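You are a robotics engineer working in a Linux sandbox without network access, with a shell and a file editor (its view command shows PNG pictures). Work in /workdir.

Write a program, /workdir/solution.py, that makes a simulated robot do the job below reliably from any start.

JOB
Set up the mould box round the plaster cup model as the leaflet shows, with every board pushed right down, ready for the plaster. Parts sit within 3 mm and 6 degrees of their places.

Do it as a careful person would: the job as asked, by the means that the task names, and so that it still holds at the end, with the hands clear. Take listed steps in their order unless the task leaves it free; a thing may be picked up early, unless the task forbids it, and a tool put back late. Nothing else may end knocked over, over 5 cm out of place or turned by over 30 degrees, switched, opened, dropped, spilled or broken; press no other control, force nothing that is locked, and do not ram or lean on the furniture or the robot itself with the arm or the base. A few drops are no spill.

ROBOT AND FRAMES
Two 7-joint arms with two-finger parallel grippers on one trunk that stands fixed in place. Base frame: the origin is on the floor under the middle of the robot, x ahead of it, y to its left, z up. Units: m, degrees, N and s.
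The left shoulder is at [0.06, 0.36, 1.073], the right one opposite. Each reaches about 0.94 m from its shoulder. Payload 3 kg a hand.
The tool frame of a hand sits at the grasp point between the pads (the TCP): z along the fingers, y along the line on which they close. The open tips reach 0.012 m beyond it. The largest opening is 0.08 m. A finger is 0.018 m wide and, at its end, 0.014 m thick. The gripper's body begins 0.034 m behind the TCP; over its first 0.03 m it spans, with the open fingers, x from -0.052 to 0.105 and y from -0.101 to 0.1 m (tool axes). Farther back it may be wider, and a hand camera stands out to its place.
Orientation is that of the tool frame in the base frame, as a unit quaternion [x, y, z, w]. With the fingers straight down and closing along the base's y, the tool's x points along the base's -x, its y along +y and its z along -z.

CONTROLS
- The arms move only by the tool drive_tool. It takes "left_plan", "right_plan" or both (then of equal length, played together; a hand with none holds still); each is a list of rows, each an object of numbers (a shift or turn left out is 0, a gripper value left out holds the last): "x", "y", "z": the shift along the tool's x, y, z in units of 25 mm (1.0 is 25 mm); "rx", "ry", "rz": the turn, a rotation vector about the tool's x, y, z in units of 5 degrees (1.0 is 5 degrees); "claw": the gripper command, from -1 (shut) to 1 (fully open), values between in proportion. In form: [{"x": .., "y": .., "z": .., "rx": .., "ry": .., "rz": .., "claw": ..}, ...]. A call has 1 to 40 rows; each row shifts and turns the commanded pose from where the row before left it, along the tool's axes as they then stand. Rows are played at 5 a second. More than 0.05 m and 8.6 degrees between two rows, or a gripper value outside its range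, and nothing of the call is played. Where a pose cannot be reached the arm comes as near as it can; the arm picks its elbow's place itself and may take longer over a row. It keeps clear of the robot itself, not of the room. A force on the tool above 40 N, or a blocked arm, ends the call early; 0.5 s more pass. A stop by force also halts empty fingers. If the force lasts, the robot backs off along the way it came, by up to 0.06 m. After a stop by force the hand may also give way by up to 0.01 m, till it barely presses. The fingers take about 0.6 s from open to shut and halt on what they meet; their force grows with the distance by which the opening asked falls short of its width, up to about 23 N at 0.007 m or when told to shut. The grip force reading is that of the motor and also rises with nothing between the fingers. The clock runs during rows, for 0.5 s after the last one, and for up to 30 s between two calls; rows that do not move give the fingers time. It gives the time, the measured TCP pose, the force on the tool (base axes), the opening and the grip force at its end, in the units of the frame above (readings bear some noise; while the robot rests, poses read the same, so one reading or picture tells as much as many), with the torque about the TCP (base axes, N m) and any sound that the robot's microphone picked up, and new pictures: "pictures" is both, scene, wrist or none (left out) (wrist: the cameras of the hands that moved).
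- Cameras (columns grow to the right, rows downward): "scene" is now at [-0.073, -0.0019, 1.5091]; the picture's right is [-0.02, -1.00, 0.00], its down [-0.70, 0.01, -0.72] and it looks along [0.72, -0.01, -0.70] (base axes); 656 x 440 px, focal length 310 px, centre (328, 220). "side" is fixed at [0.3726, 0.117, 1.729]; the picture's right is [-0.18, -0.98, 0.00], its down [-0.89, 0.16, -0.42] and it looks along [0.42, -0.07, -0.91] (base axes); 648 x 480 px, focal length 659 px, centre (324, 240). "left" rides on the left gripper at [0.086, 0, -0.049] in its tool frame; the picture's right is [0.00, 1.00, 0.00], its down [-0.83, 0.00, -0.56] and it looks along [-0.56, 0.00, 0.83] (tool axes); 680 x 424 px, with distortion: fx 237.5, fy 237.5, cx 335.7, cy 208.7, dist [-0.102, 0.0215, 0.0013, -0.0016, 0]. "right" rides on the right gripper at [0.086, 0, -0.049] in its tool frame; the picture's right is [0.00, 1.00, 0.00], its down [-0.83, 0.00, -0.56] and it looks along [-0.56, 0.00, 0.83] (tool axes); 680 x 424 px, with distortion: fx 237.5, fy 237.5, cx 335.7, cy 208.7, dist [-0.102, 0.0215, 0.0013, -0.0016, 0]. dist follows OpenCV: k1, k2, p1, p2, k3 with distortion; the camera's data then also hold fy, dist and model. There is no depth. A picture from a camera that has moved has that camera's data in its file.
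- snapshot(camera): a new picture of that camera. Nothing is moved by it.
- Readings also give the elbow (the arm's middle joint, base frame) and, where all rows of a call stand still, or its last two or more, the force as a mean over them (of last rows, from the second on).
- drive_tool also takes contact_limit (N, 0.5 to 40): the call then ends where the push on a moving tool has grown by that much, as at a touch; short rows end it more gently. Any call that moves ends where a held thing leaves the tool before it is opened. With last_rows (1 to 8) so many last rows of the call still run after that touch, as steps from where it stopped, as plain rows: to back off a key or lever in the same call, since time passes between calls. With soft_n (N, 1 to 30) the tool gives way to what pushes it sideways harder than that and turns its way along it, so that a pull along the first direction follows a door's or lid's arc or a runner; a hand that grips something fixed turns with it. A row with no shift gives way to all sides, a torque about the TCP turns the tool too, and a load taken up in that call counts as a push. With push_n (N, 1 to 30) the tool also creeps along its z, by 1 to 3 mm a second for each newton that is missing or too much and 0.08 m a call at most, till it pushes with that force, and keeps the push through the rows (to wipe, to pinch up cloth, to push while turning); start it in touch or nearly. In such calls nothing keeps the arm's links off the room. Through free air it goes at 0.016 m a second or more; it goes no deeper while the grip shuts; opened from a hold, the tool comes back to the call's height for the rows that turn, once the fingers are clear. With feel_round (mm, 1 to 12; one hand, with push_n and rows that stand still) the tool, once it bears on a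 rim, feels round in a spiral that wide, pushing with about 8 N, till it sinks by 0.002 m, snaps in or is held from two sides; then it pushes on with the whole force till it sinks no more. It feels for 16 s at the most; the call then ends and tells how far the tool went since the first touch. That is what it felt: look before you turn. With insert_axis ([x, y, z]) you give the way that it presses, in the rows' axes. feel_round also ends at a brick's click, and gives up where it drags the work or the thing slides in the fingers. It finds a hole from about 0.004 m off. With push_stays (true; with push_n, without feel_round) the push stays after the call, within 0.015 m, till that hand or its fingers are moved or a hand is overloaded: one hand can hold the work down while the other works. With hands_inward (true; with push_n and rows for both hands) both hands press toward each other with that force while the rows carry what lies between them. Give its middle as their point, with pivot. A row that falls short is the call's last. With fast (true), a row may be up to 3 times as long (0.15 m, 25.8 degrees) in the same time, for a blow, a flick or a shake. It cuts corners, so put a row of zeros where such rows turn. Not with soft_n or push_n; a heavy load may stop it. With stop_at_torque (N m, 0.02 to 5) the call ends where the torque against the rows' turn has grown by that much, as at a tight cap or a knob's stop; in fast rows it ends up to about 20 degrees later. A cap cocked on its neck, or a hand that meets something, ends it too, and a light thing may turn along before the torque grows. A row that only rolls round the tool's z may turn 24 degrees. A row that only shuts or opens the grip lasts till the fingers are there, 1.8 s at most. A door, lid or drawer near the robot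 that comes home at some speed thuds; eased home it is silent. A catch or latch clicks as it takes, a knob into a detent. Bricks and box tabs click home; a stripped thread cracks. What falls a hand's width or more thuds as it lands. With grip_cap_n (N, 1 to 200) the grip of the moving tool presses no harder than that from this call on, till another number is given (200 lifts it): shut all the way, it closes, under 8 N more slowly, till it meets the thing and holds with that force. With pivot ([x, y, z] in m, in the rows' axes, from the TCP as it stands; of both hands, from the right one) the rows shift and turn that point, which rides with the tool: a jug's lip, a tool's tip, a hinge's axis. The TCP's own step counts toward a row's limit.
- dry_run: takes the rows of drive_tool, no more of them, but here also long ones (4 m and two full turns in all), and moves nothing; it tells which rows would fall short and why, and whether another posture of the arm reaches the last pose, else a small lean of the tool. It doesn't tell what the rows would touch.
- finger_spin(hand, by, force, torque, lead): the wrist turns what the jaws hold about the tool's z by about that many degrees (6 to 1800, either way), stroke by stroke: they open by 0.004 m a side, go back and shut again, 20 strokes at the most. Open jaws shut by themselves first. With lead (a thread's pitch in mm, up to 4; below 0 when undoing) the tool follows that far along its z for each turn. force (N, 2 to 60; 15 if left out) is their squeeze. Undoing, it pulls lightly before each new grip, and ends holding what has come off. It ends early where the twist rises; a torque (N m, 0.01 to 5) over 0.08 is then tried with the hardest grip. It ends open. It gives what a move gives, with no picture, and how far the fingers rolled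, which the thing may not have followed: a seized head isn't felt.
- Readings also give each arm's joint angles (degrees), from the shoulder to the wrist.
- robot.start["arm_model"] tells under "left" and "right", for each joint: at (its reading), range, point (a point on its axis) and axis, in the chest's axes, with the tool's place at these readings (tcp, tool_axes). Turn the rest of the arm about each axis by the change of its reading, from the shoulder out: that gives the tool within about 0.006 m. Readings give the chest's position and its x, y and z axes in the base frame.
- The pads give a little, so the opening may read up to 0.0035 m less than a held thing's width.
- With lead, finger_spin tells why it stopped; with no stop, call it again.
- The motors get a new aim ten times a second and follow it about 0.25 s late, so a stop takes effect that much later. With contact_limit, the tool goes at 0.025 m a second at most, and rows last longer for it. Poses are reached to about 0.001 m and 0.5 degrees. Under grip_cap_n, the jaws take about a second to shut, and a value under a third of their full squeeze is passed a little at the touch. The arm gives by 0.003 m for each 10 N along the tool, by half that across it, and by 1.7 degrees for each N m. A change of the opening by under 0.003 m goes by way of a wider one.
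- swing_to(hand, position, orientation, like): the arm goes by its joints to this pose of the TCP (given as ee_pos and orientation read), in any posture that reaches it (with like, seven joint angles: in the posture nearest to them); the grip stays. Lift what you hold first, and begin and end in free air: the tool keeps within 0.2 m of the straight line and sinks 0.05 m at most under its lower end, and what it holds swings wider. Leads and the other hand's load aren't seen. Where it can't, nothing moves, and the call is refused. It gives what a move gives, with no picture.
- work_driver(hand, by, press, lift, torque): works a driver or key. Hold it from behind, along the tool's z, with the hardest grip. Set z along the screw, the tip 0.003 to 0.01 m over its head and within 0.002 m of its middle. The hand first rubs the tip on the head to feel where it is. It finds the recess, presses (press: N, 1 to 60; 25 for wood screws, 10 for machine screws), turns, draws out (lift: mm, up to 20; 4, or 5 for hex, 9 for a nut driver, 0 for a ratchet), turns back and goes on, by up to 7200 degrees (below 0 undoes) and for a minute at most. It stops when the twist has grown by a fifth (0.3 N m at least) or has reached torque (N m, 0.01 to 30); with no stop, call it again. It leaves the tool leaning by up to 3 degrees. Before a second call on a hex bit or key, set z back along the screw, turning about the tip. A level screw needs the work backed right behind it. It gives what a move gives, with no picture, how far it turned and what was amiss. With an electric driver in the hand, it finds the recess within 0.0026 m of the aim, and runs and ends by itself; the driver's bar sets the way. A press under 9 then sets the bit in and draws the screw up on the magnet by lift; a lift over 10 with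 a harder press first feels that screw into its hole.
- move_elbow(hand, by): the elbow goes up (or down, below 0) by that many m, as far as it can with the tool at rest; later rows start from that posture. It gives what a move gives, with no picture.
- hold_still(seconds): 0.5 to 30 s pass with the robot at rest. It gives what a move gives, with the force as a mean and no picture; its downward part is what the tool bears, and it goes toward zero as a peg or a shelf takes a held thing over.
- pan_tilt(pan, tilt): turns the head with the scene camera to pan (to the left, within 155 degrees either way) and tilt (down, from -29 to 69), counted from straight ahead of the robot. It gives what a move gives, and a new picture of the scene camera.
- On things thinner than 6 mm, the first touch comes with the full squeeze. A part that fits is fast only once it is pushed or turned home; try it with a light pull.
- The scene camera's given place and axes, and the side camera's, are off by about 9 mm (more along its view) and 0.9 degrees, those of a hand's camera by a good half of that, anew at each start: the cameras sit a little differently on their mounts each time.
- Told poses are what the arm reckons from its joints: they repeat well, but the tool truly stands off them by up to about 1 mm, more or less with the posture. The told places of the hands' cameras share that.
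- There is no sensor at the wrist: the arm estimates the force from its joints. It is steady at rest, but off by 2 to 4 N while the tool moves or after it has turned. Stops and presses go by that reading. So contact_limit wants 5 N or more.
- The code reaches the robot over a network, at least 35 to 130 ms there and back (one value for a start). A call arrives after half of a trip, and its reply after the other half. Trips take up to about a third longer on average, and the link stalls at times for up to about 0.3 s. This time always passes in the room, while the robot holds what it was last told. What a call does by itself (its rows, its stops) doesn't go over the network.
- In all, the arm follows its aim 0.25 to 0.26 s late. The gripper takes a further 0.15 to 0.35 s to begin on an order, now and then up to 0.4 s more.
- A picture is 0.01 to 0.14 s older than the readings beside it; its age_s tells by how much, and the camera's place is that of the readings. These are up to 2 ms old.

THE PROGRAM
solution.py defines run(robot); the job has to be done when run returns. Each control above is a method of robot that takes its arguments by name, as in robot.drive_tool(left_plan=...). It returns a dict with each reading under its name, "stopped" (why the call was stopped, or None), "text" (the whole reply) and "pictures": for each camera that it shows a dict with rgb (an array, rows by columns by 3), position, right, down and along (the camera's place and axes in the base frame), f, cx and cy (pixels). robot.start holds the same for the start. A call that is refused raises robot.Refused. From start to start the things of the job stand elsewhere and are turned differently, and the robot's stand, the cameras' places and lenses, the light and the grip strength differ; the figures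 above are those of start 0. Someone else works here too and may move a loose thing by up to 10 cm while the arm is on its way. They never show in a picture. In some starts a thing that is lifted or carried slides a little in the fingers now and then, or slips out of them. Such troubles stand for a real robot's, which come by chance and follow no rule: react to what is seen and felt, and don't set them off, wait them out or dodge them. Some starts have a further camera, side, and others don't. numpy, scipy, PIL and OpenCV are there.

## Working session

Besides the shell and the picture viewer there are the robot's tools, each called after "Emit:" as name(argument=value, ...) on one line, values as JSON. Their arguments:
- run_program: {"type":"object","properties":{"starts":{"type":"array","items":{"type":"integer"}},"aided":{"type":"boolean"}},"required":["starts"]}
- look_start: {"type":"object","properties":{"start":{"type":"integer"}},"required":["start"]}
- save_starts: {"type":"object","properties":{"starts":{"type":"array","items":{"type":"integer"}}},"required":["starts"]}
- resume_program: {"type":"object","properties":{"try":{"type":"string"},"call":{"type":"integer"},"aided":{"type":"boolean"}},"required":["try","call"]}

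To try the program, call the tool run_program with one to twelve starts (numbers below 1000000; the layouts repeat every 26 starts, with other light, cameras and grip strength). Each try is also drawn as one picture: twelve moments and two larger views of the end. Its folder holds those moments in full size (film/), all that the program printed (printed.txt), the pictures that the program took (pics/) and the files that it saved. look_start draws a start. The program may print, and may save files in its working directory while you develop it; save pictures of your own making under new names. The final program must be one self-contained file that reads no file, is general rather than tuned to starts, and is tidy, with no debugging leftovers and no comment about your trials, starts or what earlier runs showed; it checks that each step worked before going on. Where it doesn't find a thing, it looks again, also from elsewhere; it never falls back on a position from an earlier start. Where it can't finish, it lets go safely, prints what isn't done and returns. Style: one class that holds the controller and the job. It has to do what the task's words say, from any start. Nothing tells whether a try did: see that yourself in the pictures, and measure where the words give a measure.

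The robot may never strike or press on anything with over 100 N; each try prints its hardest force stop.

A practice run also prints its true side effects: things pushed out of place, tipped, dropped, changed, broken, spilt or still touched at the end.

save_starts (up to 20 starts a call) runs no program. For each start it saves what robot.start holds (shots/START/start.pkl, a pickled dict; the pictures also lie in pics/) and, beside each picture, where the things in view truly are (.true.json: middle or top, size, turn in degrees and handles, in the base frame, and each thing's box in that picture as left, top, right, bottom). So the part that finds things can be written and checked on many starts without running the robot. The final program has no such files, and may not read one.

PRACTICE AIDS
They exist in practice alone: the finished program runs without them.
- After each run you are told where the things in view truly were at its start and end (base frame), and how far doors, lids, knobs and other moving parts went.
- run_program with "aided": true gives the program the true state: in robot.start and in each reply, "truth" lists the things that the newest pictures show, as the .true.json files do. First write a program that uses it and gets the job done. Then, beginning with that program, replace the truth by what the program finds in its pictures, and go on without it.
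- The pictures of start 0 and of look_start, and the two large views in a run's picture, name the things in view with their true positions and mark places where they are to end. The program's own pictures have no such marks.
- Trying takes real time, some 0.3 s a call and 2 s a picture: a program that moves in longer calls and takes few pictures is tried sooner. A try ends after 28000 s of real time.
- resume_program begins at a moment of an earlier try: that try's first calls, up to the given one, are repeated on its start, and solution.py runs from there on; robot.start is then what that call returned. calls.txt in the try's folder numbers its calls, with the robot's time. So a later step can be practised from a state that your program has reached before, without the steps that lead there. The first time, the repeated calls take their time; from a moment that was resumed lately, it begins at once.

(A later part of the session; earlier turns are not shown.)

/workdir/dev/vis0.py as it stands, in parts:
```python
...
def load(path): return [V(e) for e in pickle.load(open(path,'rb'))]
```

Emit:
run_program(starts=[301,302,303,304,305,306,307,308,309,310,311,312])

```text
start 301: the program ran to its end; ended at 683 s after 480 calls; force stops 0; side effects: none; picture: runs/026_start301/film.png
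truly, at the start (base frame, m): casting plate middle [0.797, 0.09, 0.769], turned -85.0 degrees; mould key middle [0.84, 0.283, 0.748], turned -75.0 degrees; mould key middle [0.769, 0.275, 0.748], turned -90.0 degrees; mould key middle [0.799, 0.214, 0.748], turned -107.0 degrees; mould key middle [0.893, 0.278, 0.748], turned -72.0 degrees; pouring collar middle [0.624, 0.241, 0.746], turned -57.0 degrees; plaster cup model middle [0.619, 0.108, 0.766], turned -94.0 degrees; foot ring middle [0.638, 0.016, 0.745], turned -82.0 degrees; pale cottle board middle [0.752, -0.107, 0.788], turned -32.0 degrees; dark cottle board middle [0.732, -0.138, 0.788], turned -32.0 degrees; pale cottle board middle [0.713, -0.169, 0.788], turned -32.0 degrees; dark cottle board middle [0.693, -0.2, 0.788], turned -32.0 degrees; bridge bar middle [0.772, -0.075, 0.763], turned -32.0 degrees; board rack middle [0.732, -0.138, 0.751], turned -122.0 degrees; colour pot middle [0.715, 0.392, 0.75], turned -84.0 degrees
truly, at the end (base frame, m): casting plate middle [0.661, 0.065, 0.769], turned -79.0 degrees; mould key middle [0.704, 0.036, 0.772], turned -91.0 degrees; mould key middle [0.69, 0.108, 0.772], turned -124.0 degrees; mould key middle [0.617, 0.094, 0.772], turned -113.0 degrees; mould key middle [0.632, 0.022, 0.772], turned 29.0 degrees; pouring collar middle [0.66, 0.065, 0.77], turned -65.0 degrees; plaster cup model middle [0.66, 0.065, 0.802], turned -165.0 degrees; foot ring middle [0.661, 0.065, 0.826], turned -137.0 degrees; pale cottle board middle [0.719, 0.077, 0.801], turned -79.0 degrees; dark cottle board middle [0.65, 0.124, 0.801], turned -169.0 degrees; pale cottle board middle [0.602, 0.054, 0.801], turned -79.0 degrees; dark cottle board middle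 [0.672, 0.007, 0.801], turned -169.0 degrees; bridge bar middle [0.661, 0.065, 0.849], turned -79.0 degrees; brown mailer right front ear middle [0.615, 0.547, 0.741], turned to -0.0 degrees (shut 90.0, open 0.0); colour pot middle [0.715, 0.392, 0.75], turned -84.0 degrees; brown mailer right inner wall middle [0.697, 0.484, 0.741], turned to 0.0 degrees (shut 90.0, open 0.0)
truly, parts that move: brown mailer right front ear turns from 90 (shut) to 0 (open) degrees: -0 at the start, -0 to -0 on the way, -0 at the end; brown mailer right inner wall turns from 90 (shut) to 0 (open) degrees: 0 at the start, 0 to 0 on the way, 0 at the end; brown mailer right lid wing turns from 90 (shut) to 0 (open) degrees: 0 at the start, 0 to 0 on the way, 0 at the end

start 302: the program ran to its end; ended at 884 s after 610 calls; force stops 0; side effects: none; picture: runs/026_start302/film.png
truly, at the start (base frame, m): casting plate middle [0.822, 0.095, 0.769], turned -83.0 degrees; mould key middle [0.851, 0.265, 0.748], turned -103.0 degrees; mould key middle [0.748, 0.236, 0.748], turned -77.0 degrees; mould key middle [0.851, 0.226, 0.748], turned -83.0 degrees; mould key middle [0.915, 0.251, 0.748], turned -96.0 degrees; pouring collar middle [0.609, 0.241, 0.746], turned -88.0 degrees; plaster cup model middle [0.649, 0.094, 0.766], turned -63.0 degrees; foot ring middle [0.623, 0.026, 0.745], turned -87.0 degrees; pale cottle board middle [0.69, -0.088, 0.788], turned 0.0 degrees; dark cottle board middle [0.69, -0.125, 0.788], turned 0.0 degrees; pale cottle board middle [0.69, -0.162, 0.788], turned 0.0 degrees; dark cottle board middle [0.69, -0.199, 0.788], turned 0.0 degrees; bridge bar middle [0.69, -0.051, 0.763], turned 0.0 degrees; board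 rack middle [0.69, -0.125, 0.751], turned -90.0 degrees; colour pot middle [0.715, 0.392, 0.75], turned -84.0 degrees; colour pot middle [0.805, 0.39, 0.75], turned -84.0 degrees
truly, at the end (base frame, m): casting plate middle [0.657, 0.137, 0.769], turned -81.0 degrees; mould key middle [0.699, 0.105, 0.772], turned -94.0 degrees; mould key middle [0.688, 0.179, 0.772], turned -116.0 degrees; mould key middle [0.626, 0.094, 0.772], turned -14.0 degrees; mould key middle [0.614, 0.167, 0.772], turned 138.0 degrees; pouring collar middle [0.657, 0.137, 0.77], turned -95.0 degrees; plaster cup model middle [0.657, 0.137, 0.802], turned -114.0 degrees; foot ring middle [0.657, 0.137, 0.826], turned -78.0 degrees; pale cottle board middle [0.716, 0.146, 0.801], turned -81.0 degrees; dark cottle board middle [0.666, 0.078, 0.802], turned 9.0 degrees; pale cottle board middle [0.598, 0.128, 0.801], turned 99.0 degrees; dark cottle board middle [0.648, 0.196, 0.801], turned 9.0 degrees; bridge bar middle [0.657, 0.137, 0.849], turned 99.0 degrees; brown mailer right front ear middle [0.616, 0.547, 0.741], turned to -0.0 degrees (shut 90.0, open 0.0); colour pot middle [0.715, 0.392, 0.75], turned -84.0 degrees; brown mailer right inner wall middle [0.697, 0.484, 0.741], turned to 0.0 degrees (shut 90.0, open 0.0)
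truly, parts that move: brown mailer right inner wall turns from 90 (shut) to 0 (open) degrees: 0 at the start, 0 to 0 on the way, 0 at the end; brown mailer right front ear turns from 90 (shut) to 0 (open) degrees: -0 at the start, -0 to -0 on the way, -0 at the end

start 303: the program ran to its end; ended at 628 s after 452 calls; force stops 0; side effects: none; picture: runs/026_start303/film.png
truly, at the start (base frame, m): casting plate middle [0.776, 0.091, 0.769], turned -90.0 degrees; mould key middle [0.643, 0.18, 0.748], turned -80.0 degrees; mould key middle [0.682, 0.222, 0.748], turned -66.0 degrees; mould key middle [0.788, 0.214, 0.748], turned -96.0 degrees; mould key middle [0.905, 0.226, 0.748], turned -116.0 degrees; pouring collar middle [0.75, 0.292, 0.746], turned -79.0 degrees; plaster cup model middle [0.606, 0.124, 0.766], turned -97.0 degrees; foot ring middle [0.629, -0.051, 0.745], turned -84.0 degrees; pale cottle board middle [0.774, -0.111, 0.788], turned 9.0 degrees; dark cottle board middle [0.779, -0.148, 0.788], turned 9.0 degrees; pale cottle board middle [0.785, -0.184, 0.788], turned 9.0 degrees; dark cottle board middle [0.79, -0.221, 0.788], turned 9.0 degrees; bridge bar middle [0.768, -0.075, 0.763], turned 9.0 degrees; colour pot middle [0.715, 0.392, 0.75], turned -84.0 degrees; brown mailer right inner wall middle [0.697, 0.484, 0.741], turned to 0.0 degrees (shut 90.0, open 0.0); colour pot middle [0.805, 0.39, 0.75], turned -84.0 degrees
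truly, at the end (base frame, m): casting plate middle [0.67, 0.05, 0.769], turned -95.0 degrees; mould key middle [0.629, 0.016, 0.772], turned -115.0 degrees; mould key middle [0.71, 0.084, 0.772], turned -85.0 degrees; mould key middle [0.703, 0.01, 0.772], turned -105.0 degrees; mould key middle [0.637, 0.09, 0.772], turned -91.0 degrees; pouring collar middle [0.67, 0.05, 0.77], turned -114.0 degrees; plaster cup model middle [0.669, 0.05, 0.802], turned -129.0 degrees; foot ring middle [0.669, 0.05, 0.826], turned -70.0 degrees; pale cottle board middle [0.729, 0.045, 0.801], turned 85.0 degrees; dark cottle board middle [0.665, -0.009, 0.802], turned -5.0 degrees; pale cottle board middle [0.611, 0.056, 0.801], turned 85.0 degrees; dark cottle board middle [0.675, 0.109, 0.801], turned -5.0 degrees; bridge bar middle [0.67, 0.05, 0.849], turned -95.0 degrees; brown mailer right front ear middle [0.615, 0.547, 0.741], turned to -0.0 degrees (shut 90.0, open 0.0); colour pot middle [0.715, 0.392, 0.75], turned -84.0 degrees; brown mailer right inner wall middle [0.697, 0.484, 0.741], turned to 0.0 degrees (shut 90.0, open 0.0)
truly, parts that move: brown mailer right inner wall turns from 90 (shut) to 0 (open) degrees: 0 at the start, 0 to 0 on the way, 0 at the end; brown mailer right front ear turns from 90 (shut) to 0 (open) degrees: -0 at the start, -0 to -0 on the way, -0 at the end

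start 304: the program ran to its end; ended at 755 s after 606 calls; force stops 1, the hardest at 40 N; side effects: none; picture: runs/026_start304/film.png
truly, at the start (base frame, m): casting plate middle [0.686, -0.092, 0.769], turned -179.0 degrees; mould key middle [0.877, -0.044, 0.748], turned -160.0 degrees; mould key middle [0.801, 0.03, 0.748], turned 168.0 degrees; mould key middle [0.803, -0.26, 0.748], turned -174.0 degrees; mould key middle [0.814, -0.094, 0.748], turned 154.0 degrees; pouring collar middle [0.874, 0.028, 0.746], turned 172.0 degrees; plaster cup model middle [0.699, 0.066, 0.766], turned -157.0 degrees; foot ring middle [0.585, 0.098, 0.745], turned -175.0 degrees; pale cottle board middle [0.498, -0.022, 0.788], turned -75.0 degrees; dark cottle board middle [0.463, -0.032, 0.788], turned -75.0 degrees; pale cottle board middle [0.427, -0.042, 0.788], turned -75.0 degrees; dark cottle board middle [0.391, -0.052, 0.788], turned -75.0 degrees; bridge bar middle [0.534, -0.012, 0.763], turned -75.0 degrees; mould box leaflet middle [0.65, -0.413, 0.873], turned 180.0 degrees; board rack middle [0.463, -0.032, 0.751], turned -165.0 degrees
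truly, at the end (base frame, m): casting plate middle [0.686, -0.092, 0.769], turned -179.0 degrees; mould key middle [0.723, -0.055, 0.772], turned 110.0 degrees; mould key middle [0.649, -0.055, 0.772], turned -146.0 degrees; mould key middle [0.65, -0.129, 0.772], turned -39.0 degrees; mould key middle [0.724, -0.129, 0.772], turned 4.0 degrees; pouring collar middle [0.687, -0.093, 0.77], turned -172.0 degrees; plaster cup model middle [0.686, -0.092, 0.802], turned -156.0 degrees; foot ring middle [0.686, -0.093, 0.826], turned -145.0 degrees; pale cottle board middle [0.687, -0.152, 0.801], turned -179.0 degrees; dark cottle board middle [0.627, -0.093, 0.801], turned -90.0 degrees; pale cottle board middle [0.686, -0.033, 0.801], turned -180.0 degrees; dark cottle board middle [0.746, -0.092, 0.801], turned -90.0 degrees; bridge bar middle [0.687, -0.093, 0.849], turned 1.0 degrees; mould box leaflet middle [0.65, -0.413, 0.873], turned 180.0 degrees
truly, parts that move: brown mailer right inner wall turns from 90 (shut) to 0 (open) degrees: 0 at the start, 0 to 0 on the way, 0 at the end

start 305: the program ran to its end; ended at 622 s after 473 calls; force stops 0; side effects: none; picture: runs/026_start305/film.png
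truly, at the start (base frame, m): casting plate middle [0.812, 0.076, 0.769], turned -82.0 degrees; mould key middle [0.663, 0.183, 0.748], turned -102.0 degrees; mould key middle [0.771, 0.218, 0.748], turned -64.0 degrees; mould key middle [0.794, 0.279, 0.748], turned -118.0 degrees; mould key middle [0.854, 0.263, 0.748], turned -92.0 degrees; pouring collar middle [0.665, 0.271, 0.746], turned -64.0 degrees; plaster cup model middle [0.653, 0.113, 0.766], turned -69.0 degrees; foot ring middle [0.665, 0.016, 0.745], turned -88.0 degrees; pale cottle board middle [0.709, -0.124, 0.788], turned -14.0 degrees; dark cottle board middle [0.7, -0.16, 0.788], turned -14.0 degrees; pale cottle board middle [0.691, -0.195, 0.788], turned -14.0 degrees; dark cottle board middle [0.682, -0.231, 0.788], turned -14.0 degrees; bridge bar middle [0.718, -0.088, 0.763], turned -14.0 degrees; board rack middle [0.7, -0.16, 0.751], turned -104.0 degrees; colour pot middle [0.715, 0.392, 0.75], turned -84.0 degrees
truly, at the end (base frame, m): casting plate middle [0.661, 0.051, 0.769], turned -85.0 degrees; mould key middle [0.621, 0.084, 0.772], turned -127.0 degrees; mould key middle [0.695, 0.091, 0.772], turned -73.0 degrees; mould key middle [0.702, 0.018, 0.772], turned -96.0 degrees; mould key middle [0.628, 0.01, 0.772], turned -162.0 degrees; pouring collar middle [0.662, 0.051, 0.77], turned -74.0 degrees; plaster cup model middle [0.661, 0.051, 0.802], turned -123.0 degrees; foot ring middle [0.661, 0.05, 0.826], turned 157.0 degrees; pale cottle board middle [0.721, 0.057, 0.801], turned 95.0 degrees; dark cottle board middle [0.667, -0.008, 0.802], turned 5.0 degrees; pale cottle board middle [0.602, 0.046, 0.801], turned 95.0 degrees; dark cottle board middle [0.656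, 0.11, 0.801], turned 5.0 degrees; bridge bar middle [0.661, 0.051, 0.849], turned -85.0 degrees; brown mailer right front ear middle [0.615, 0.547, 0.741], turned to -0.0 degrees (shut 90.0, open 0.0); colour pot middle [0.715, 0.392, 0.75], turned -84.0 degrees; brown mailer right inner wall middle [0.697, 0.484, 0.741], turned to 0.0 degrees (shut 90.0, open 0.0)
truly, parts that move: brown mailer right front ear turns from 90 (shut) to 0 (open) degrees: -0 at the start, -0 to -0 on the way, -0 at the end; brown mailer right inner wall turns from 90 (shut) to 0 (open) degrees: 0 at the start, 0 to 0 on the way, 0 at the end

start 306: the program ran to its end; ended at 632 s after 450 calls; force stops 0; side effects: none; picture: runs/026_start306/film.png
truly, at the start (base frame, m): casting plate middle [0.815, 0.072, 0.769], turned -74.0 degrees; mould key middle [0.732, 0.268, 0.748], turned -87.0 degrees; mould key middle [0.757, 0.218, 0.748], turned -110.0 degrees; mould key middle [0.812, 0.279, 0.748], turned -76.0 degrees; mould key middle [0.91, 0.23, 0.748], turned -71.0 degrees; pouring collar middle [0.665, 0.265, 0.746], turned -69.0 degrees; plaster cup model middle [0.597, 0.121, 0.766], turned -103.0 degrees; foot ring middle [0.647, -0.002, 0.745], turned -87.0 degrees; pale cottle board middle [0.704, -0.127, 0.788], turned -9.0 degrees; dark cottle board middle [0.699, -0.164, 0.788], turned -9.0 degrees; pale cottle board middle [0.693, -0.2, 0.788], turned -9.0 degrees; dark cottle board middle [0.688, -0.237, 0.788], turned -9.0 degrees; bridge bar middle [0.71, -0.091, 0.763], turned -9.0 degrees; board rack middle [0.699, -0.164, 0.751], turned -99.0 degrees; colour pot middle [0.715, 0.392, 0.75], turned -84.0 degrees
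truly, at the end (base frame, m): casting plate middle [0.671, 0.086, 0.769], turned -69.0 degrees; mould key middle [0.65, 0.038, 0.772], turned -96.0 degrees; mould key middle [0.719, 0.064, 0.772], turned -120.0 degrees; mould key middle [0.693, 0.134, 0.772], turned -100.0 degrees; mould key middle [0.624, 0.107, 0.772], turned -36.0 degrees; pouring collar middle [0.671, 0.086, 0.77], turned -76.0 degrees; plaster cup model middle [0.671, 0.087, 0.802], turned -152.0 degrees; foot ring middle [0.671, 0.087, 0.826], turned -179.0 degrees; pale cottle board middle [0.727, 0.108, 0.801], turned -70.0 degrees; dark cottle board middle [0.692, 0.031, 0.801], turned 21.0 degrees; pale cottle board middle [0.615, 0.066, 0.801], turned 110.0 degrees; dark cottle board middle [0.651, 0.142, 0.801], turned 21.0 degrees; bridge bar middle [0.671, 0.087, 0.849], turned -70.0 degrees; brown mailer right front ear middle [0.616, 0.547, 0.741], turned to -0.0 degrees (shut 90.0, open 0.0); colour pot middle [0.715, 0.392, 0.75], turned -84.0 degrees; brown mailer right inner wall middle [0.697, 0.484, 0.741], turned to 0.0 degrees (shut 90.0, open 0.0)
truly, parts that move: brown mailer right front ear turns from 90 (shut) to 0 (open) degrees: -0 at the start, -0 to -0 on the way, -0 at the end; brown mailer right inner wall turns from 90 (shut) to 0 (open) degrees: 0 at the start, 0 to 0 on the way, 0 at the end

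start 307: the program ran to its end; ended at 622 s after 441 calls; force stops 0; side effects: none; picture: runs/026_start307/film.png
truly, at the start (base frame, m): casting plate middle [0.806, 0.082, 0.769], turned -107.0 degrees; mould key middle [0.773, 0.271, 0.748], turned -60.0 degrees; mould key middle [0.705, 0.233, 0.748], turned -99.0 degrees; mould key middle [0.784, 0.226, 0.748], turned -112.0 degrees; mould key middle [0.864, 0.26, 0.748], turned -119.0 degrees; pouring collar middle [0.63, 0.227, 0.746], turned -61.0 degrees; plaster cup model middle [0.643, 0.084, 0.766], turned -90.0 degrees; foot ring middle [0.673, -0.093, 0.745], turned -124.0 degrees; pale cottle board middle [0.799, -0.121, 0.788], turned 13.0 degrees; dark cottle board middle [0.807, -0.157, 0.788], turned 13.0 degrees; pale cottle board middle [0.816, -0.193, 0.788], turned 13.0 degrees; dark cottle board middle [0.824, -0.229, 0.788], turned 13.0 degrees; bridge bar middle [0.791, -0.085, 0.763], turned 13.0 degrees; colour pot middle [0.715, 0.392, 0.75], turned -84.0 degrees; colour pot middle [0.805, 0.39, 0.75], turned -84.0 degrees; board rack middle [0.807, -0.157, 0.751], turned -77.0 degrees
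truly, at the end (base frame, m): casting plate middle [0.677, 0.044, 0.769], turned -104.0 degrees; mould key middle [0.722, 0.071, 0.772], turned -15.0 degrees; mould key middle [0.705, 0.0, 0.772], turned -63.0 degrees; mould key middle [0.633, 0.017, 0.772], turned -125.0 degrees; mould key middle [0.651, 0.089, 0.772], turned -167.0 degrees; pouring collar middle [0.678, 0.044, 0.77], turned -89.0 degrees; plaster cup model middle [0.678, 0.044, 0.802], turned -104.0 degrees; foot ring middle [0.678, 0.044, 0.826], turned 165.0 degrees; pale cottle board middle [0.735, 0.03, 0.801], turned 76.0 degrees; dark cottle board middle [0.664, -0.014, 0.802], turned -14.0 degrees; pale cottle board middle [0.62, 0.059, 0.801], turned 76.0 degrees; dark cottle board middle [0.692, 0.102, 0.801], turned -14.0 degrees; bridge bar middle [0.677, 0.044, 0.849], turned -103.0 degrees; brown mailer right front ear middle [0.616, 0.547, 0.741], turned to -0.0 degrees (shut 90.0, open 0.0); colour pot middle [0.715, 0.392, 0.75], turned -84.0 degrees; brown mailer right inner wall middle [0.697, 0.484, 0.741], turned to 0.0 degrees (shut 90.0, open 0.0)
truly, parts that move: brown mailer right inner wall turns from 90 (shut) to 0 (open) degrees: 0 at the start, 0 to 0 on the way, 0 at the end; brown mailer right front ear turns from 90 (shut) to 0 (open) degrees: -0 at the start, -0 to -0 on the way, -0 at the end

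start 308: the program ran to its end; ended at 650 s after 486 calls; force stops 0; side effects: none; picture: runs/026_start308/film.png
truly, at the start (base frame, m): casting plate middle [0.792, 0.088, 0.769], turned -83.0 degrees; mould key middle [0.735, 0.221, 0.748], turned -88.0 degrees; mould key middle [0.852, 0.278, 0.748], turned -50.0 degrees; mould key middle [0.756, 0.263, 0.748], turned -120.0 degrees; mould key middle [0.923, 0.256, 0.748], turned -126.0 degrees; pouring collar middle [0.604, 0.212, 0.746], turned -84.0 degrees; plaster cup model middle [0.635, 0.123, 0.766], turned -102.0 degrees; foot ring middle [0.638, -0.014, 0.745], turned -117.0 degrees; pale cottle board middle [0.72, -0.12, 0.788], turned -11.0 degrees; dark cottle board middle [0.713, -0.156, 0.788], turned -11.0 degrees; pale cottle board middle [0.707, -0.192, 0.788], turned -11.0 degrees; dark cottle board middle [0.7, -0.229, 0.788], turned -11.0 degrees; bridge bar middle [0.727, -0.083, 0.763], turned -11.0 degrees; colour pot middle [0.715, 0.392, 0.75], turned -84.0 degrees; brown mailer right inner wall middle [0.697, 0.484, 0.741], turned to 0.0 degrees (shut 90.0, open 0.0); brown mailer right front ear middle [0.615, 0.547, 0.741], turned to -0.0 degrees (shut 90.0, open 0.0)
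truly, at the end (base frame, m): casting plate middle [0.656, 0.062, 0.769], turned -77.0 degrees; mould key middle [0.7, 0.035, 0.772], turned -47.0 degrees; mould key middle [0.628, 0.018, 0.772], turned -95.0 degrees; mould key middle [0.684, 0.107, 0.772], turned -139.0 degrees; mould key middle [0.612, 0.09, 0.772], turned -85.0 degrees; pouring collar middle [0.656, 0.063, 0.77], turned -92.0 degrees; plaster cup model middle [0.656, 0.062, 0.802], turned -143.0 degrees; foot ring middle [0.656, 0.062, 0.826], turned -101.0 degrees; pale cottle board middle [0.714, 0.076, 0.801], turned 103.0 degrees; dark cottle board middle [0.669, 0.005, 0.801], turned 13.0 degrees; pale cottle board middle [0.598, 0.05, 0.801], turned 103.0 degrees; dark cottle board middle [0.643, 0.121, 0.802], turned 13.0 degrees; bridge bar middle [0.656, 0.063, 0.849], turned -77.0 degrees; brown mailer right front ear middle [0.615, 0.547, 0.741], turned to -0.0 degrees (shut 90.0, open 0.0); colour pot middle [0.715, 0.392, 0.75], turned -84.0 degrees; brown mailer right inner wall middle [0.697, 0.484, 0.741], turned to 0.0 degrees (shut 90.0, open 0.0)
truly, parts that move: brown mailer right inner wall turns from 90 (shut) to 0 (open) degrees: 0 at the start, 0 to 0 on the way, 0 at the end; brown mailer right front ear turns from 90 (shut) to 0 (open) degrees: -0 at the start, -0 to -0 on the way, -0 at the end; brown mailer right lid wing turns from 90 (shut) to 0 (open) degrees: 0 at the start, 0 to 0 on the way, 0 at the end

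start 309: the program ran to its end; ended at 600 s after 442 calls; force stops 0; side effects: none; picture: runs/026_start309/film.png
truly, at the start (base frame, m): casting plate middle [0.814, 0.094, 0.769], turned -95.0 degrees; mould key middle [0.771, 0.279, 0.748], turned -99.0 degrees; mould key middle [0.849, 0.279, 0.748], turned -92.0 degrees; mould key middle [0.826, 0.227, 0.748], turned -94.0 degrees; mould key middle [0.885, 0.242, 0.748], turned -94.0 degrees; pouring collar middle [0.657, 0.232, 0.746], turned -56.0 degrees; plaster cup model middle [0.623, 0.104, 0.766], turned -51.0 degrees; foot ring middle [0.607, 0.029, 0.745], turned -93.0 degrees; pale cottle board middle [0.791, -0.099, 0.788], turned 10.0 degrees; dark cottle board middle [0.797, -0.135, 0.788], turned 10.0 degrees; pale cottle board middle [0.804, -0.172, 0.788], turned 10.0 degrees; dark cottle board middle [0.811, -0.208, 0.788], turned 10.0 degrees; bridge bar middle [0.784, -0.063, 0.763], turned 10.0 degrees; colour pot middle [0.715, 0.392, 0.75], turned -84.0 degrees; brown mailer right inner wall middle [0.697, 0.484, 0.741], turned to 0.0 degrees (shut 90.0, open 0.0); brown mailer right front ear middle [0.615, 0.547, 0.741], turned to -0.0 degrees (shut 90.0, open 0.0)
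truly, at the end (base frame, m): casting plate middle [0.665, 0.062, 0.769], turned -101.0 degrees; mould key middle [0.694, 0.019, 0.772], turned -124.0 degrees; mould key middle [0.621, 0.033, 0.772], turned -163.0 degrees; mould key middle [0.709, 0.092, 0.772], turned -135.0 degrees; mould key middle [0.636, 0.106, 0.772], turned -150.0 degrees; pouring collar middle [0.665, 0.062, 0.77], turned -79.0 degrees; plaster cup model middle [0.665, 0.062, 0.802], turned -88.0 degrees; foot ring middle [0.665, 0.062, 0.826], turned -115.0 degrees; pale cottle board middle [0.723, 0.051, 0.801], turned 79.0 degrees; dark cottle board middle [0.653, 0.004, 0.801], turned -11.0 degrees; pale cottle board middle [0.606, 0.074, 0.801], turned 79.0 degrees; dark cottle board middle [0.676, 0.121, 0.801], turned -11.0 degrees; bridge bar middle [0.665, 0.063, 0.849], turned -101.0 degrees; brown mailer right front ear middle [0.615, 0.547, 0.741], turned to -0.0 degrees (shut 90.0, open 0.0); colour pot middle [0.715, 0.392, 0.75], turned -84.0 degrees; brown mailer right inner wall middle [0.697, 0.484, 0.741], turned to 0.0 degrees (shut 90.0, open 0.0)
truly, parts that move: brown mailer right inner wall turns from 90 (shut) to 0 (open) degrees: 0 at the start, 0 to 0 on the way, 0 at the end; brown mailer right front ear turns from 90 (shut) to 0 (open) degrees: -0 at the start, -0 to -0 on the way, -0 at the end

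start 310: the program ran to its end; ended at 607 s after 455 calls; force stops 0; side effects: none; picture: runs/026_start310/film.png
truly, at the start (base frame, m): casting plate middle [0.791, 0.059, 0.769], turned -98.0 degrees; mould key middle [0.679, 0.215, 0.748], turned -80.0 degrees; mould key middle [0.801, 0.246, 0.748], turned -111.0 degrees; mould key middle [0.756, 0.244, 0.748], turned -55.0 degrees; mould key middle [0.872, 0.288, 0.748], turned -126.0 degrees; pouring collar middle [0.725, 0.305, 0.746], turned -87.0 degrees; plaster cup model middle [0.601, 0.124, 0.766], turned -82.0 degrees; foot ring middle [0.611, 0.024, 0.745], turned -110.0 degrees; pale cottle board middle [0.798, -0.119, 0.788], turned 5.0 degrees; dark cottle board middle [0.801, -0.155, 0.788], turned 5.0 degrees; pale cottle board middle [0.804, -0.192, 0.788], turned 5.0 degrees; dark cottle board middle [0.807, -0.229, 0.788], turned 5.0 degrees; bridge bar middle [0.795, -0.082, 0.763], turned 5.0 degrees; colour pot middle [0.715, 0.392, 0.75], turned -84.0 degrees; board rack middle [0.801, -0.155, 0.751], turned -85.0 degrees; colour pot middle [0.805, 0.39, 0.75], turned -84.0 degrees
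truly, at the end (base frame, m): casting plate middle [0.674, 0.047, 0.769], turned -103.0 degrees; mould key middle [0.63, 0.02, 0.772], turned -108.0 degrees; mould key middle [0.702, 0.003, 0.772], turned -136.0 degrees; mould key middle [0.718, 0.076, 0.772], turned -97.0 degrees; mould key middle [0.646, 0.092, 0.772], turned 158.0 degrees; pouring collar middle [0.674, 0.048, 0.77], turned -130.0 degrees; plaster cup model middle [0.673, 0.047, 0.802], turned -89.0 degrees; foot ring middle [0.673, 0.047, 0.826], turned -165.0 degrees; pale cottle board middle [0.732, 0.035, 0.801], turned 77.0 degrees; dark cottle board middle [0.661, -0.01, 0.801], turned -13.0 degrees; pale cottle board middle [0.616, 0.061, 0.801], turned 77.0 degrees; dark cottle board middle [0.687, 0.105, 0.802], turned -13.0 degrees; bridge bar middle [0.674, 0.048, 0.849], turned 77.0 degrees; brown mailer right front ear middle [0.616, 0.547, 0.741], turned to -0.0 degrees (shut 90.0, open 0.0); colour pot middle [0.715, 0.392, 0.75], turned -84.0 degrees; brown mailer right inner wall middle [0.697, 0.484, 0.741], turned to 0.0 degrees (shut 90.0, open 0.0)
truly, parts that move: brown mailer right inner wall turns from 90 (shut) to 0 (open) degrees: 0 at the start, 0 to 0 on the way, 0 at the end; brown mailer right front ear turns from 90 (shut) to 0 (open) degrees: -0 at the start, -0 to -0 on the way, -0 at the end

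start 311: the program ran to its end; ended at 835 s after 571 calls; force stops 0; side effects: none; picture: runs/026_start311/film.png
truly, at the start (base frame, m): casting plate middle [0.813, 0.083, 0.769], turned -80.0 degrees; mould key middle [0.673, 0.225, 0.748], turned -78.0 degrees; mould key middle [0.786, 0.252, 0.748], turned -124.0 degrees; mould key middle [0.864, 0.232, 0.748], turned -99.0 degrees; mould key middle [0.844, 0.281, 0.748], turned -98.0 degrees; pouring collar middle [0.671, 0.287, 0.746], turned -76.0 degrees; plaster cup model middle [0.623, 0.116, 0.766], turned -103.0 degrees; foot ring middle [0.621, 0.03, 0.745], turned -100.0 degrees; pale cottle board middle [0.749, -0.118, 0.788], turned -29.0 degrees; dark cottle board middle [0.731, -0.15, 0.788], turned -29.0 degrees; pale cottle board middle [0.713, -0.183, 0.788], turned -29.0 degrees; dark cottle board middle [0.696, -0.215, 0.788], turned -29.0 degrees; bridge bar middle [0.767, -0.085, 0.763], turned -29.0 degrees; board rack middle [0.731, -0.15, 0.751], turned -119.0 degrees; colour pot middle [0.715, 0.392, 0.75], turned -84.0 degrees
truly, at the end (base frame, m): casting plate middle [0.669, 0.055, 0.769], turned -79.0 degrees; mould key middle [0.713, 0.026, 0.772], turned -86.0 degrees; mould key middle [0.699, 0.099, 0.772], turned -156.0 degrees; mould key middle [0.626, 0.084, 0.772], turned -148.0 degrees; mould key middle [0.64, 0.011, 0.772], turned -147.0 degrees; pouring collar middle [0.67, 0.055, 0.77], turned -94.0 degrees; plaster cup model middle [0.669, 0.055, 0.802], turned -161.0 degrees; foot ring middle [0.669, 0.055, 0.826], turned -69.0 degrees; pale cottle board middle [0.728, 0.067, 0.801], turned -79.0 degrees; dark cottle board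 middle [0.682, -0.003, 0.801], turned -168.0 degrees; pale cottle board middle [0.611, 0.043, 0.801], turned 102.0 degrees; dark cottle board middle [0.658, 0.114, 0.801], turned 12.0 degrees; bridge bar middle [0.67, 0.055, 0.849], turned -79.0 degrees; brown mailer right front ear middle [0.616, 0.547, 0.741], turned to -0.0 degrees (shut 90.0, open 0.0); colour pot middle [0.715, 0.392, 0.75], turned -84.0 degrees; brown mailer right inner wall middle [0.697, 0.484, 0.741], turned to 0.0 degrees (shut 90.0, open 0.0)
truly, parts that move: brown mailer right inner wall turns from 90 (shut) to 0 (open) degrees: 0 at the start, 0 to 0 on the way, 0 at the end; brown mailer right front ear turns from 90 (shut) to 0 (open) degrees: -0 at the start, -0 to -0 on the way, -0 at the end

start 312: the program ran to its end; ended at 644 s after 482 calls; force stops 0; side effects: none; picture: runs/026_start312/film.png
truly, at the start (base frame, m): casting plate middle [0.782, 0.047, 0.769], turned -91.0 degrees; mould key middle [0.647, 0.167, 0.748], turned -118.0 degrees; mould key middle [0.78, 0.175, 0.748], turned -90.0 degrees; mould key middle [0.853, 0.247, 0.748], turned -115.0 degrees; mould key middle [0.818, 0.172, 0.748], turned -67.0 degrees; pouring collar middle [0.761, 0.305, 0.746], turned -82.0 degrees; plaster cup model middle [0.622, 0.101, 0.766], turned -95.0 degrees; foot ring middle [0.63, 0.023, 0.745], turned -92.0 degrees; pale cottle board middle [0.758, -0.115, 0.788], turned -2.0 degrees; dark cottle board middle [0.757, -0.152, 0.788], turned -2.0 degrees; pale cottle board middle [0.755, -0.189, 0.788], turned -2.0 degrees; dark cottle board middle [0.754, -0.226, 0.788], turned -2.0 degrees; bridge bar middle [0.759, -0.078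, 0.763], turned -2.0 degrees; board rack middle [0.757, -0.152, 0.751], turned -92.0 degrees; colour pot middle [0.715, 0.392, 0.75], turned -84.0 degrees; colour pot middle [0.805, 0.39, 0.75], turned -84.0 degrees
truly, at the end (base frame, m): casting plate middle [0.668, 0.042, 0.769], turned -93.0 degrees; mould key middle [0.703, 0.003, 0.772], turned -105.0 degrees; mould key middle [0.629, 0.007, 0.772], turned -124.0 degrees; mould key middle [0.708, 0.077, 0.772], turned -163.0 degrees; mould key middle [0.634, 0.081, 0.772], turned -40.0 degrees; pouring collar middle [0.669, 0.042, 0.77], turned -110.0 degrees; plaster cup model middle [0.668, 0.042, 0.802], turned -155.0 degrees; foot ring middle [0.668, 0.042, 0.826], turned -152.0 degrees; pale cottle board middle [0.728, 0.039, 0.801], turned 87.0 degrees; dark cottle board middle [0.665, -0.017, 0.801], turned -3.0 degrees; pale cottle board middle [0.609, 0.046, 0.801], turned 87.0 degrees; dark cottle board middle [0.672, 0.101, 0.801], turned -3.0 degrees; bridge bar middle [0.669, 0.042, 0.849], turned -93.0 degrees; brown mailer right front ear middle [0.615, 0.547, 0.741], turned to -0.0 degrees (shut 90.0, open 0.0); colour pot middle [0.715, 0.392, 0.75], turned -84.0 degrees; brown mailer right inner wall middle [0.697, 0.484, 0.741], turned to 0.0 degrees (shut 90.0, open 0.0)
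truly, parts that move: brown mailer right inner wall turns from 90 (shut) to 0 (open) degrees: 0 at the start, 0 to 0 on the way, 0 at the end; brown mailer right front ear turns from 90 (shut) to 0 (open) degrees: -0 at the start, -0 to -0 on the way, -0 at the end
```

```bash
cd /workdir && cmp solution.py /tmp/final_A.py && echo same && ls runs/026_start302 runs/026_start302/film && for s in $(seq 301 312); do echo "$s printed: $(wc -c < runs/026_start$s/printed.txt)"; done; head -c 1200 runs/026_start302/calls.txt; ls runs/026_start302/pics | head -5
```

```text
same
runs/026_start302:
calls.txt
film
film.png
pics
printed.txt
solution.py

runs/026_start302/film:
00_0s.png
01_38s.png
02_62s.png
03_111s.png
04_156s.png
05_230s.png
06_285s.png
07_396s.png
08_548s.png
09_713s.png
10_794s.png
11_884s.png
301 printed: 0
302 printed: 0
303 printed: 0
304 printed: 0
305 printed: 0
306 printed: 0
307 printed: 0
308 printed: 0
309 printed: 0
310 printed: 0
311 printed: 0
312 printed: 0
1 1.3 s drive_tool
2 3.2 s drive_tool
3 4.8 s drive_tool
4 5.8 s drive_tool
5 7.0 s drive_tool
6 8.3 s drive_tool
7 9.5 s drive_tool
8 9.6 s snapshot
9 12.3 s drive_tool
10 13.5 s drive_tool
11 14.8 s drive_tool
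12 15.6 s drive_tool
13 15.7 s snapshot
14 17.0 s drive_tool
15 18.2 s drive_tool
16 19.5 s drive_tool
17 20.8 s drive_tool
18 22.0 s drive_tool
19 23.3 s drive_tool
20 23.4 s snapshot
21 24.6 s drive_tool
22 25.9 s drive_tool
23 27.3 s drive_tool
24 28.5 s drive_tool
25 28.7 s snapshot
26 30.0 s drive_tool
27 31.3 s drive_tool
28 32.1 s drive_tool
29 32.2 s snapshot
30 37.6 s drive_tool
31 39.1 s drive_tool
32 40.5 s drive_tool
33 42.5 s drive_tool
34 43.7 s drive_tool
35 44.7 s drive_tool
36 45.9 s drive_tool
37 47.1 s drive_tool
38 48.4 s drive_tool
39 49.6 s drive_tool
40 50.4 s drive_tool
41 50.5 s snapshot
42 53.2 s drive_tool
43 54.5 s drive_tool
44 55.8 s drive_tool
45 56.8 s drive_tool
46 56.9 s snapshot
47 58.1 s drive_tool
48 59.4 s drive_tool
49 60.6 s drive_tool
50 61.8 s drive_tool
51 63.0 s drive_tool
52 64.1 s drive_tool
53 64.2 s snapshot
54 65.4 s drive_tool
55 66.7 s drive_tool
56 67.9 s drive_tool
57 69.1 s drive_tool
58 69.2 s snapshot
59 70.5 s drive_t000_left.json
000_left.png
000_right.json
000_right.png
000_scene.json
```

View /workdir/runs/026_start302/film.png

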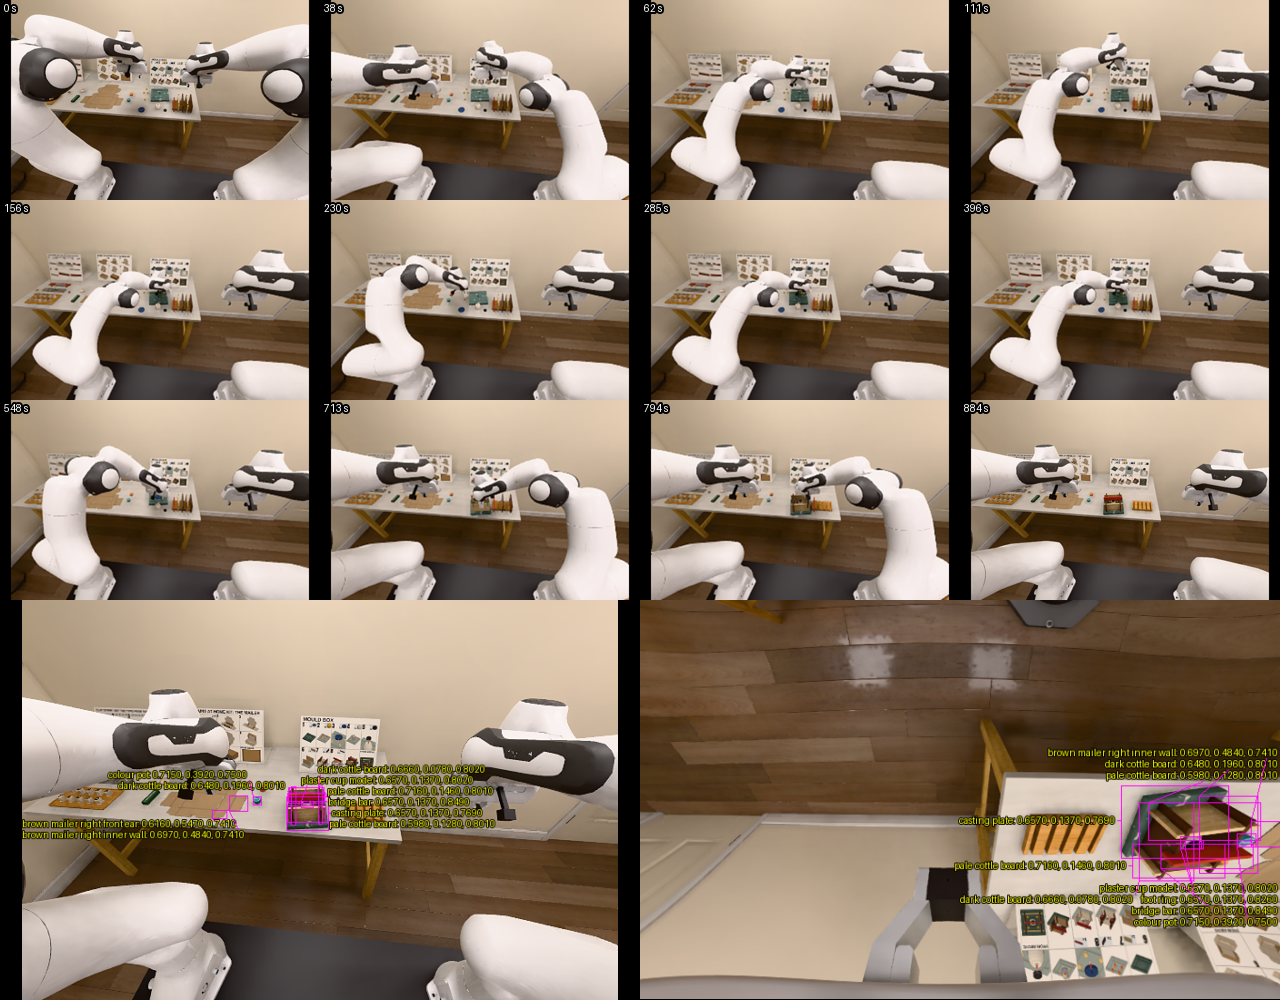

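```bash
cd /workdir/dev && cat > t70.py <<'EOF'
import numpy as np, json, glob, re
# plate x y yaw | 4 keys | collar cup ring | pale dark pale dark bar (x y z yaw), as told at the end of each try
T={
301:"661 65 -79|704 36 772;690 108 772;617 94 772;632 22 772|660 65 770;660 65 802;661 65 826|719 77 801 -79;650 124 801 -169;602 54 801 -79;672 7 801 -169;661 65 849 -79",
302:"657 137 -81|699 105 772;688 179 772;626 94 772;614 167 772|657 137 770;657 137 802;657 137 826|716 146 801 -81;666 78 802 9;598 128 801 99;648 196 801 9;657 137 849 99",
303:"670 50 -95|629 16 772;710 84 772;703 10 772;637 90 772|670 50 770;669 50 802;669 50 826|729 45 801 85;665 -9 802 -5;611 56 801 85;675 109 801 -5;670 50 849 -95",
304:"686 -92 -179|723 -55 772;649 -55 772;650 -129 772;724 -129 772|687 -93 770;686 -92 802;686 -93 826|687 -152 801 -179;627 -93 801 -90;686 -33 801 -180;746 -92 801 -90;687 -93 849 1",
305:"661 51 -85|621 84 772;695 91 772;702 18 772;628 10 772|662 51 770;661 51 802;661 50 826|721 57 801 95;667 -8 802 5;602 46 801 95;656 110 801 5;661 51 849 -85",
306:"671 86 -69|650 38 772;719 64 772;693 134 772;624 107 772|671 86 770;671 87 802;671 87 826|727 108 801 -70;692 31 801 21;615 66 801 110;651 142 801 21;671 87 849 -70",
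307:"677 44 -104|722 71 772;705 0 772;633 17 772;651 89 772|678 44 770;678 44 802;678 44 826|735 30 801 76;664 -14 802 -14;620 59 801 76;692 102 801 -14;677 44 849 -103",
308:"656 62 -77|700 35 772;628 18 772;684 107 772;612 90 772|656 63 770;656 62 802;656 62 826|714 76 801 103;669 5 801 13;598 50 801 103;643 121 802 13;656 63 849 -77",
309:"665 62 -101|694 19 772;621 33 772;709 92 772;636 106 772|665 62 770;665 62 802;665 62 826|723 51 801 79;653 4 801 -11;606 74 801 79;676 121 801 -11;665 63 849 -101",
310:"674 47 -103|630 20 772;702 3 772;718 76 772;646 92 772|674 48 770;673 47 802;673 47 826|732 35 801 77;661 -10 801 -13;616 61 801 77;687 105 802 -13;674 48 849 77",
311:"669 55 -79|713 26 772;699 99 772;626 84 772;640 11 772|670 55 770;669 55 802;669 55 826|728 67 801 -79;682 -3 801 -168;611 43 801 102;658 114 801 12;670 55 849 -79",
312:"668 42 -93|703 3 772;629 7 772;708 77 772;634 81 772|669 42 770;668 42 802;668 42 826|728 39 801 87;665 -17 801 -3;609 46 801 87;672 101 801 -3;669 42 849 -93"}
for s,t in T.items():
    p,k,r,b=[np.array([[float(v) for v in x.split()] for x in g.split(';')]) for g in t.split('|')]
    a=np.radians(p[0,2]); R=np.array([[np.cos(a),-np.sin(a)],[np.sin(a),np.cos(a)]])
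    loc=lambda q: np.c_[np.abs((q[:,:2]-p[0,:2])@R),q[:,2]]
    e=np.r_[np.linalg.norm(loc(k)-(37.5,37.5,772),axis=1),np.linalg.norm(loc(r)-[(0,0,770),(0,0,802),(0,0,826)],axis=1),
            np.linalg.norm(loc(b)-[(0,59.5,801.5),(59.5,0,801.5),(0,59.5,801.5),(59.5,0,801.5),(0,0,849)],axis=1)]
    turn=np.abs((b[:,3]-p[0,2]-(0,90,0,90,0)+90)%180-90)
    fs=sorted(f for f in glob.glob(f'/workdir/runs/026_start{s}/pics/*.json') if 'true' not in f and not f.split('/')[-1].startswith('000'))
    z=[json.load(open(f))['position'][2] for f in fs]
    high=[f.split('/')[-1][:-5] for i,f in enumerate(fs) if z[i]>1.06 and i>15 and z[i-1]<=1.06]
    print(s,'worst %.1f mm, %.0f deg'%(e.max(),turn.max()),len(fs),'pictures; looked over the table again at',high)
EOF
python t70.py
```

```text
301 worst 1.2 mm, 0 deg 111 pictures; looked over the table again at ['488_right']
302 worst 1.2 mm, 0 deg 146 pictures; looked over the table again at ['157_left', '266_left']
303 worst 1.3 mm, 0 deg 105 pictures; looked over the table again at []
304 worst 1.4 mm, 1 deg 109 pictures; looked over the table again at ['209_left']
305 worst 1.3 mm, 0 deg 110 pictures; looked over the table again at ['336_right']
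306 worst 1.6 mm, 1 deg 104 pictures; looked over the table again at []
307 worst 1.6 mm, 1 deg 102 pictures; looked over the table again at []
308 worst 1.5 mm, 0 deg 109 pictures; looked over the table again at []
309 worst 1.2 mm, 0 deg 106 pictures; looked over the table again at ['134_left']
310 worst 1.5 mm, 0 deg 103 pictures; looked over the table again at []
311 worst 1.8 mm, 1 deg 142 pictures; looked over the table again at ['137_left', '191_left', '334_left']
312 worst 1.5 mm, 0 deg 112 pictures; looked over the table again at ['233_left']
```

```bash
cd /workdir/dev && cat > t71.py <<'EOF'
import glob, cv2, numpy as np, json
ev=[(301,488),(302,157),(302,266),(304,209),(305,336),(309,134),(311,137),(311,191),(311,334),(312,233)]
rows=[]
for s,c in ev:
    fs=sorted(f for f in glob.glob(f'/workdir/runs/026_start{s}/pics/*.png') if not f.split('/')[-1].startswith('000'))
    i=[k for k,f in enumerate(fs) if int(f.split('/')[-1].split('_')[0])==c][0]
    row=[]
    for f in fs[i-4:i]+[fs[min(i+4,len(fs)-1)]]:
        im=cv2.imread(f); h,w=im.shape[:2]; im=cv2.resize(im[:int(h*.9),int(w*.2):int(w*.8)],(380,355),interpolation=cv2.INTER_AREA)
        cv2.putText(im,f'{s} {f.split("/")[-1][:-4]}',(4,16),0,.55,(255,0,255),1,cv2.LINE_AA); row.append(im)
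    rows.append(np.hstack(row))
cv2.imwrite('/tmp/e1.png',np.vstack(rows[:5])); cv2.imwrite('/tmp/e2.png',np.vstack(rows[5:]))
EOF
python t71.py; grep -v "drive_tool$\|snapshot$" ../runs/026_start304/calls.txt | awk '{print $4}' | sort | uniq -c
```

```text
     13 move_elbow
```

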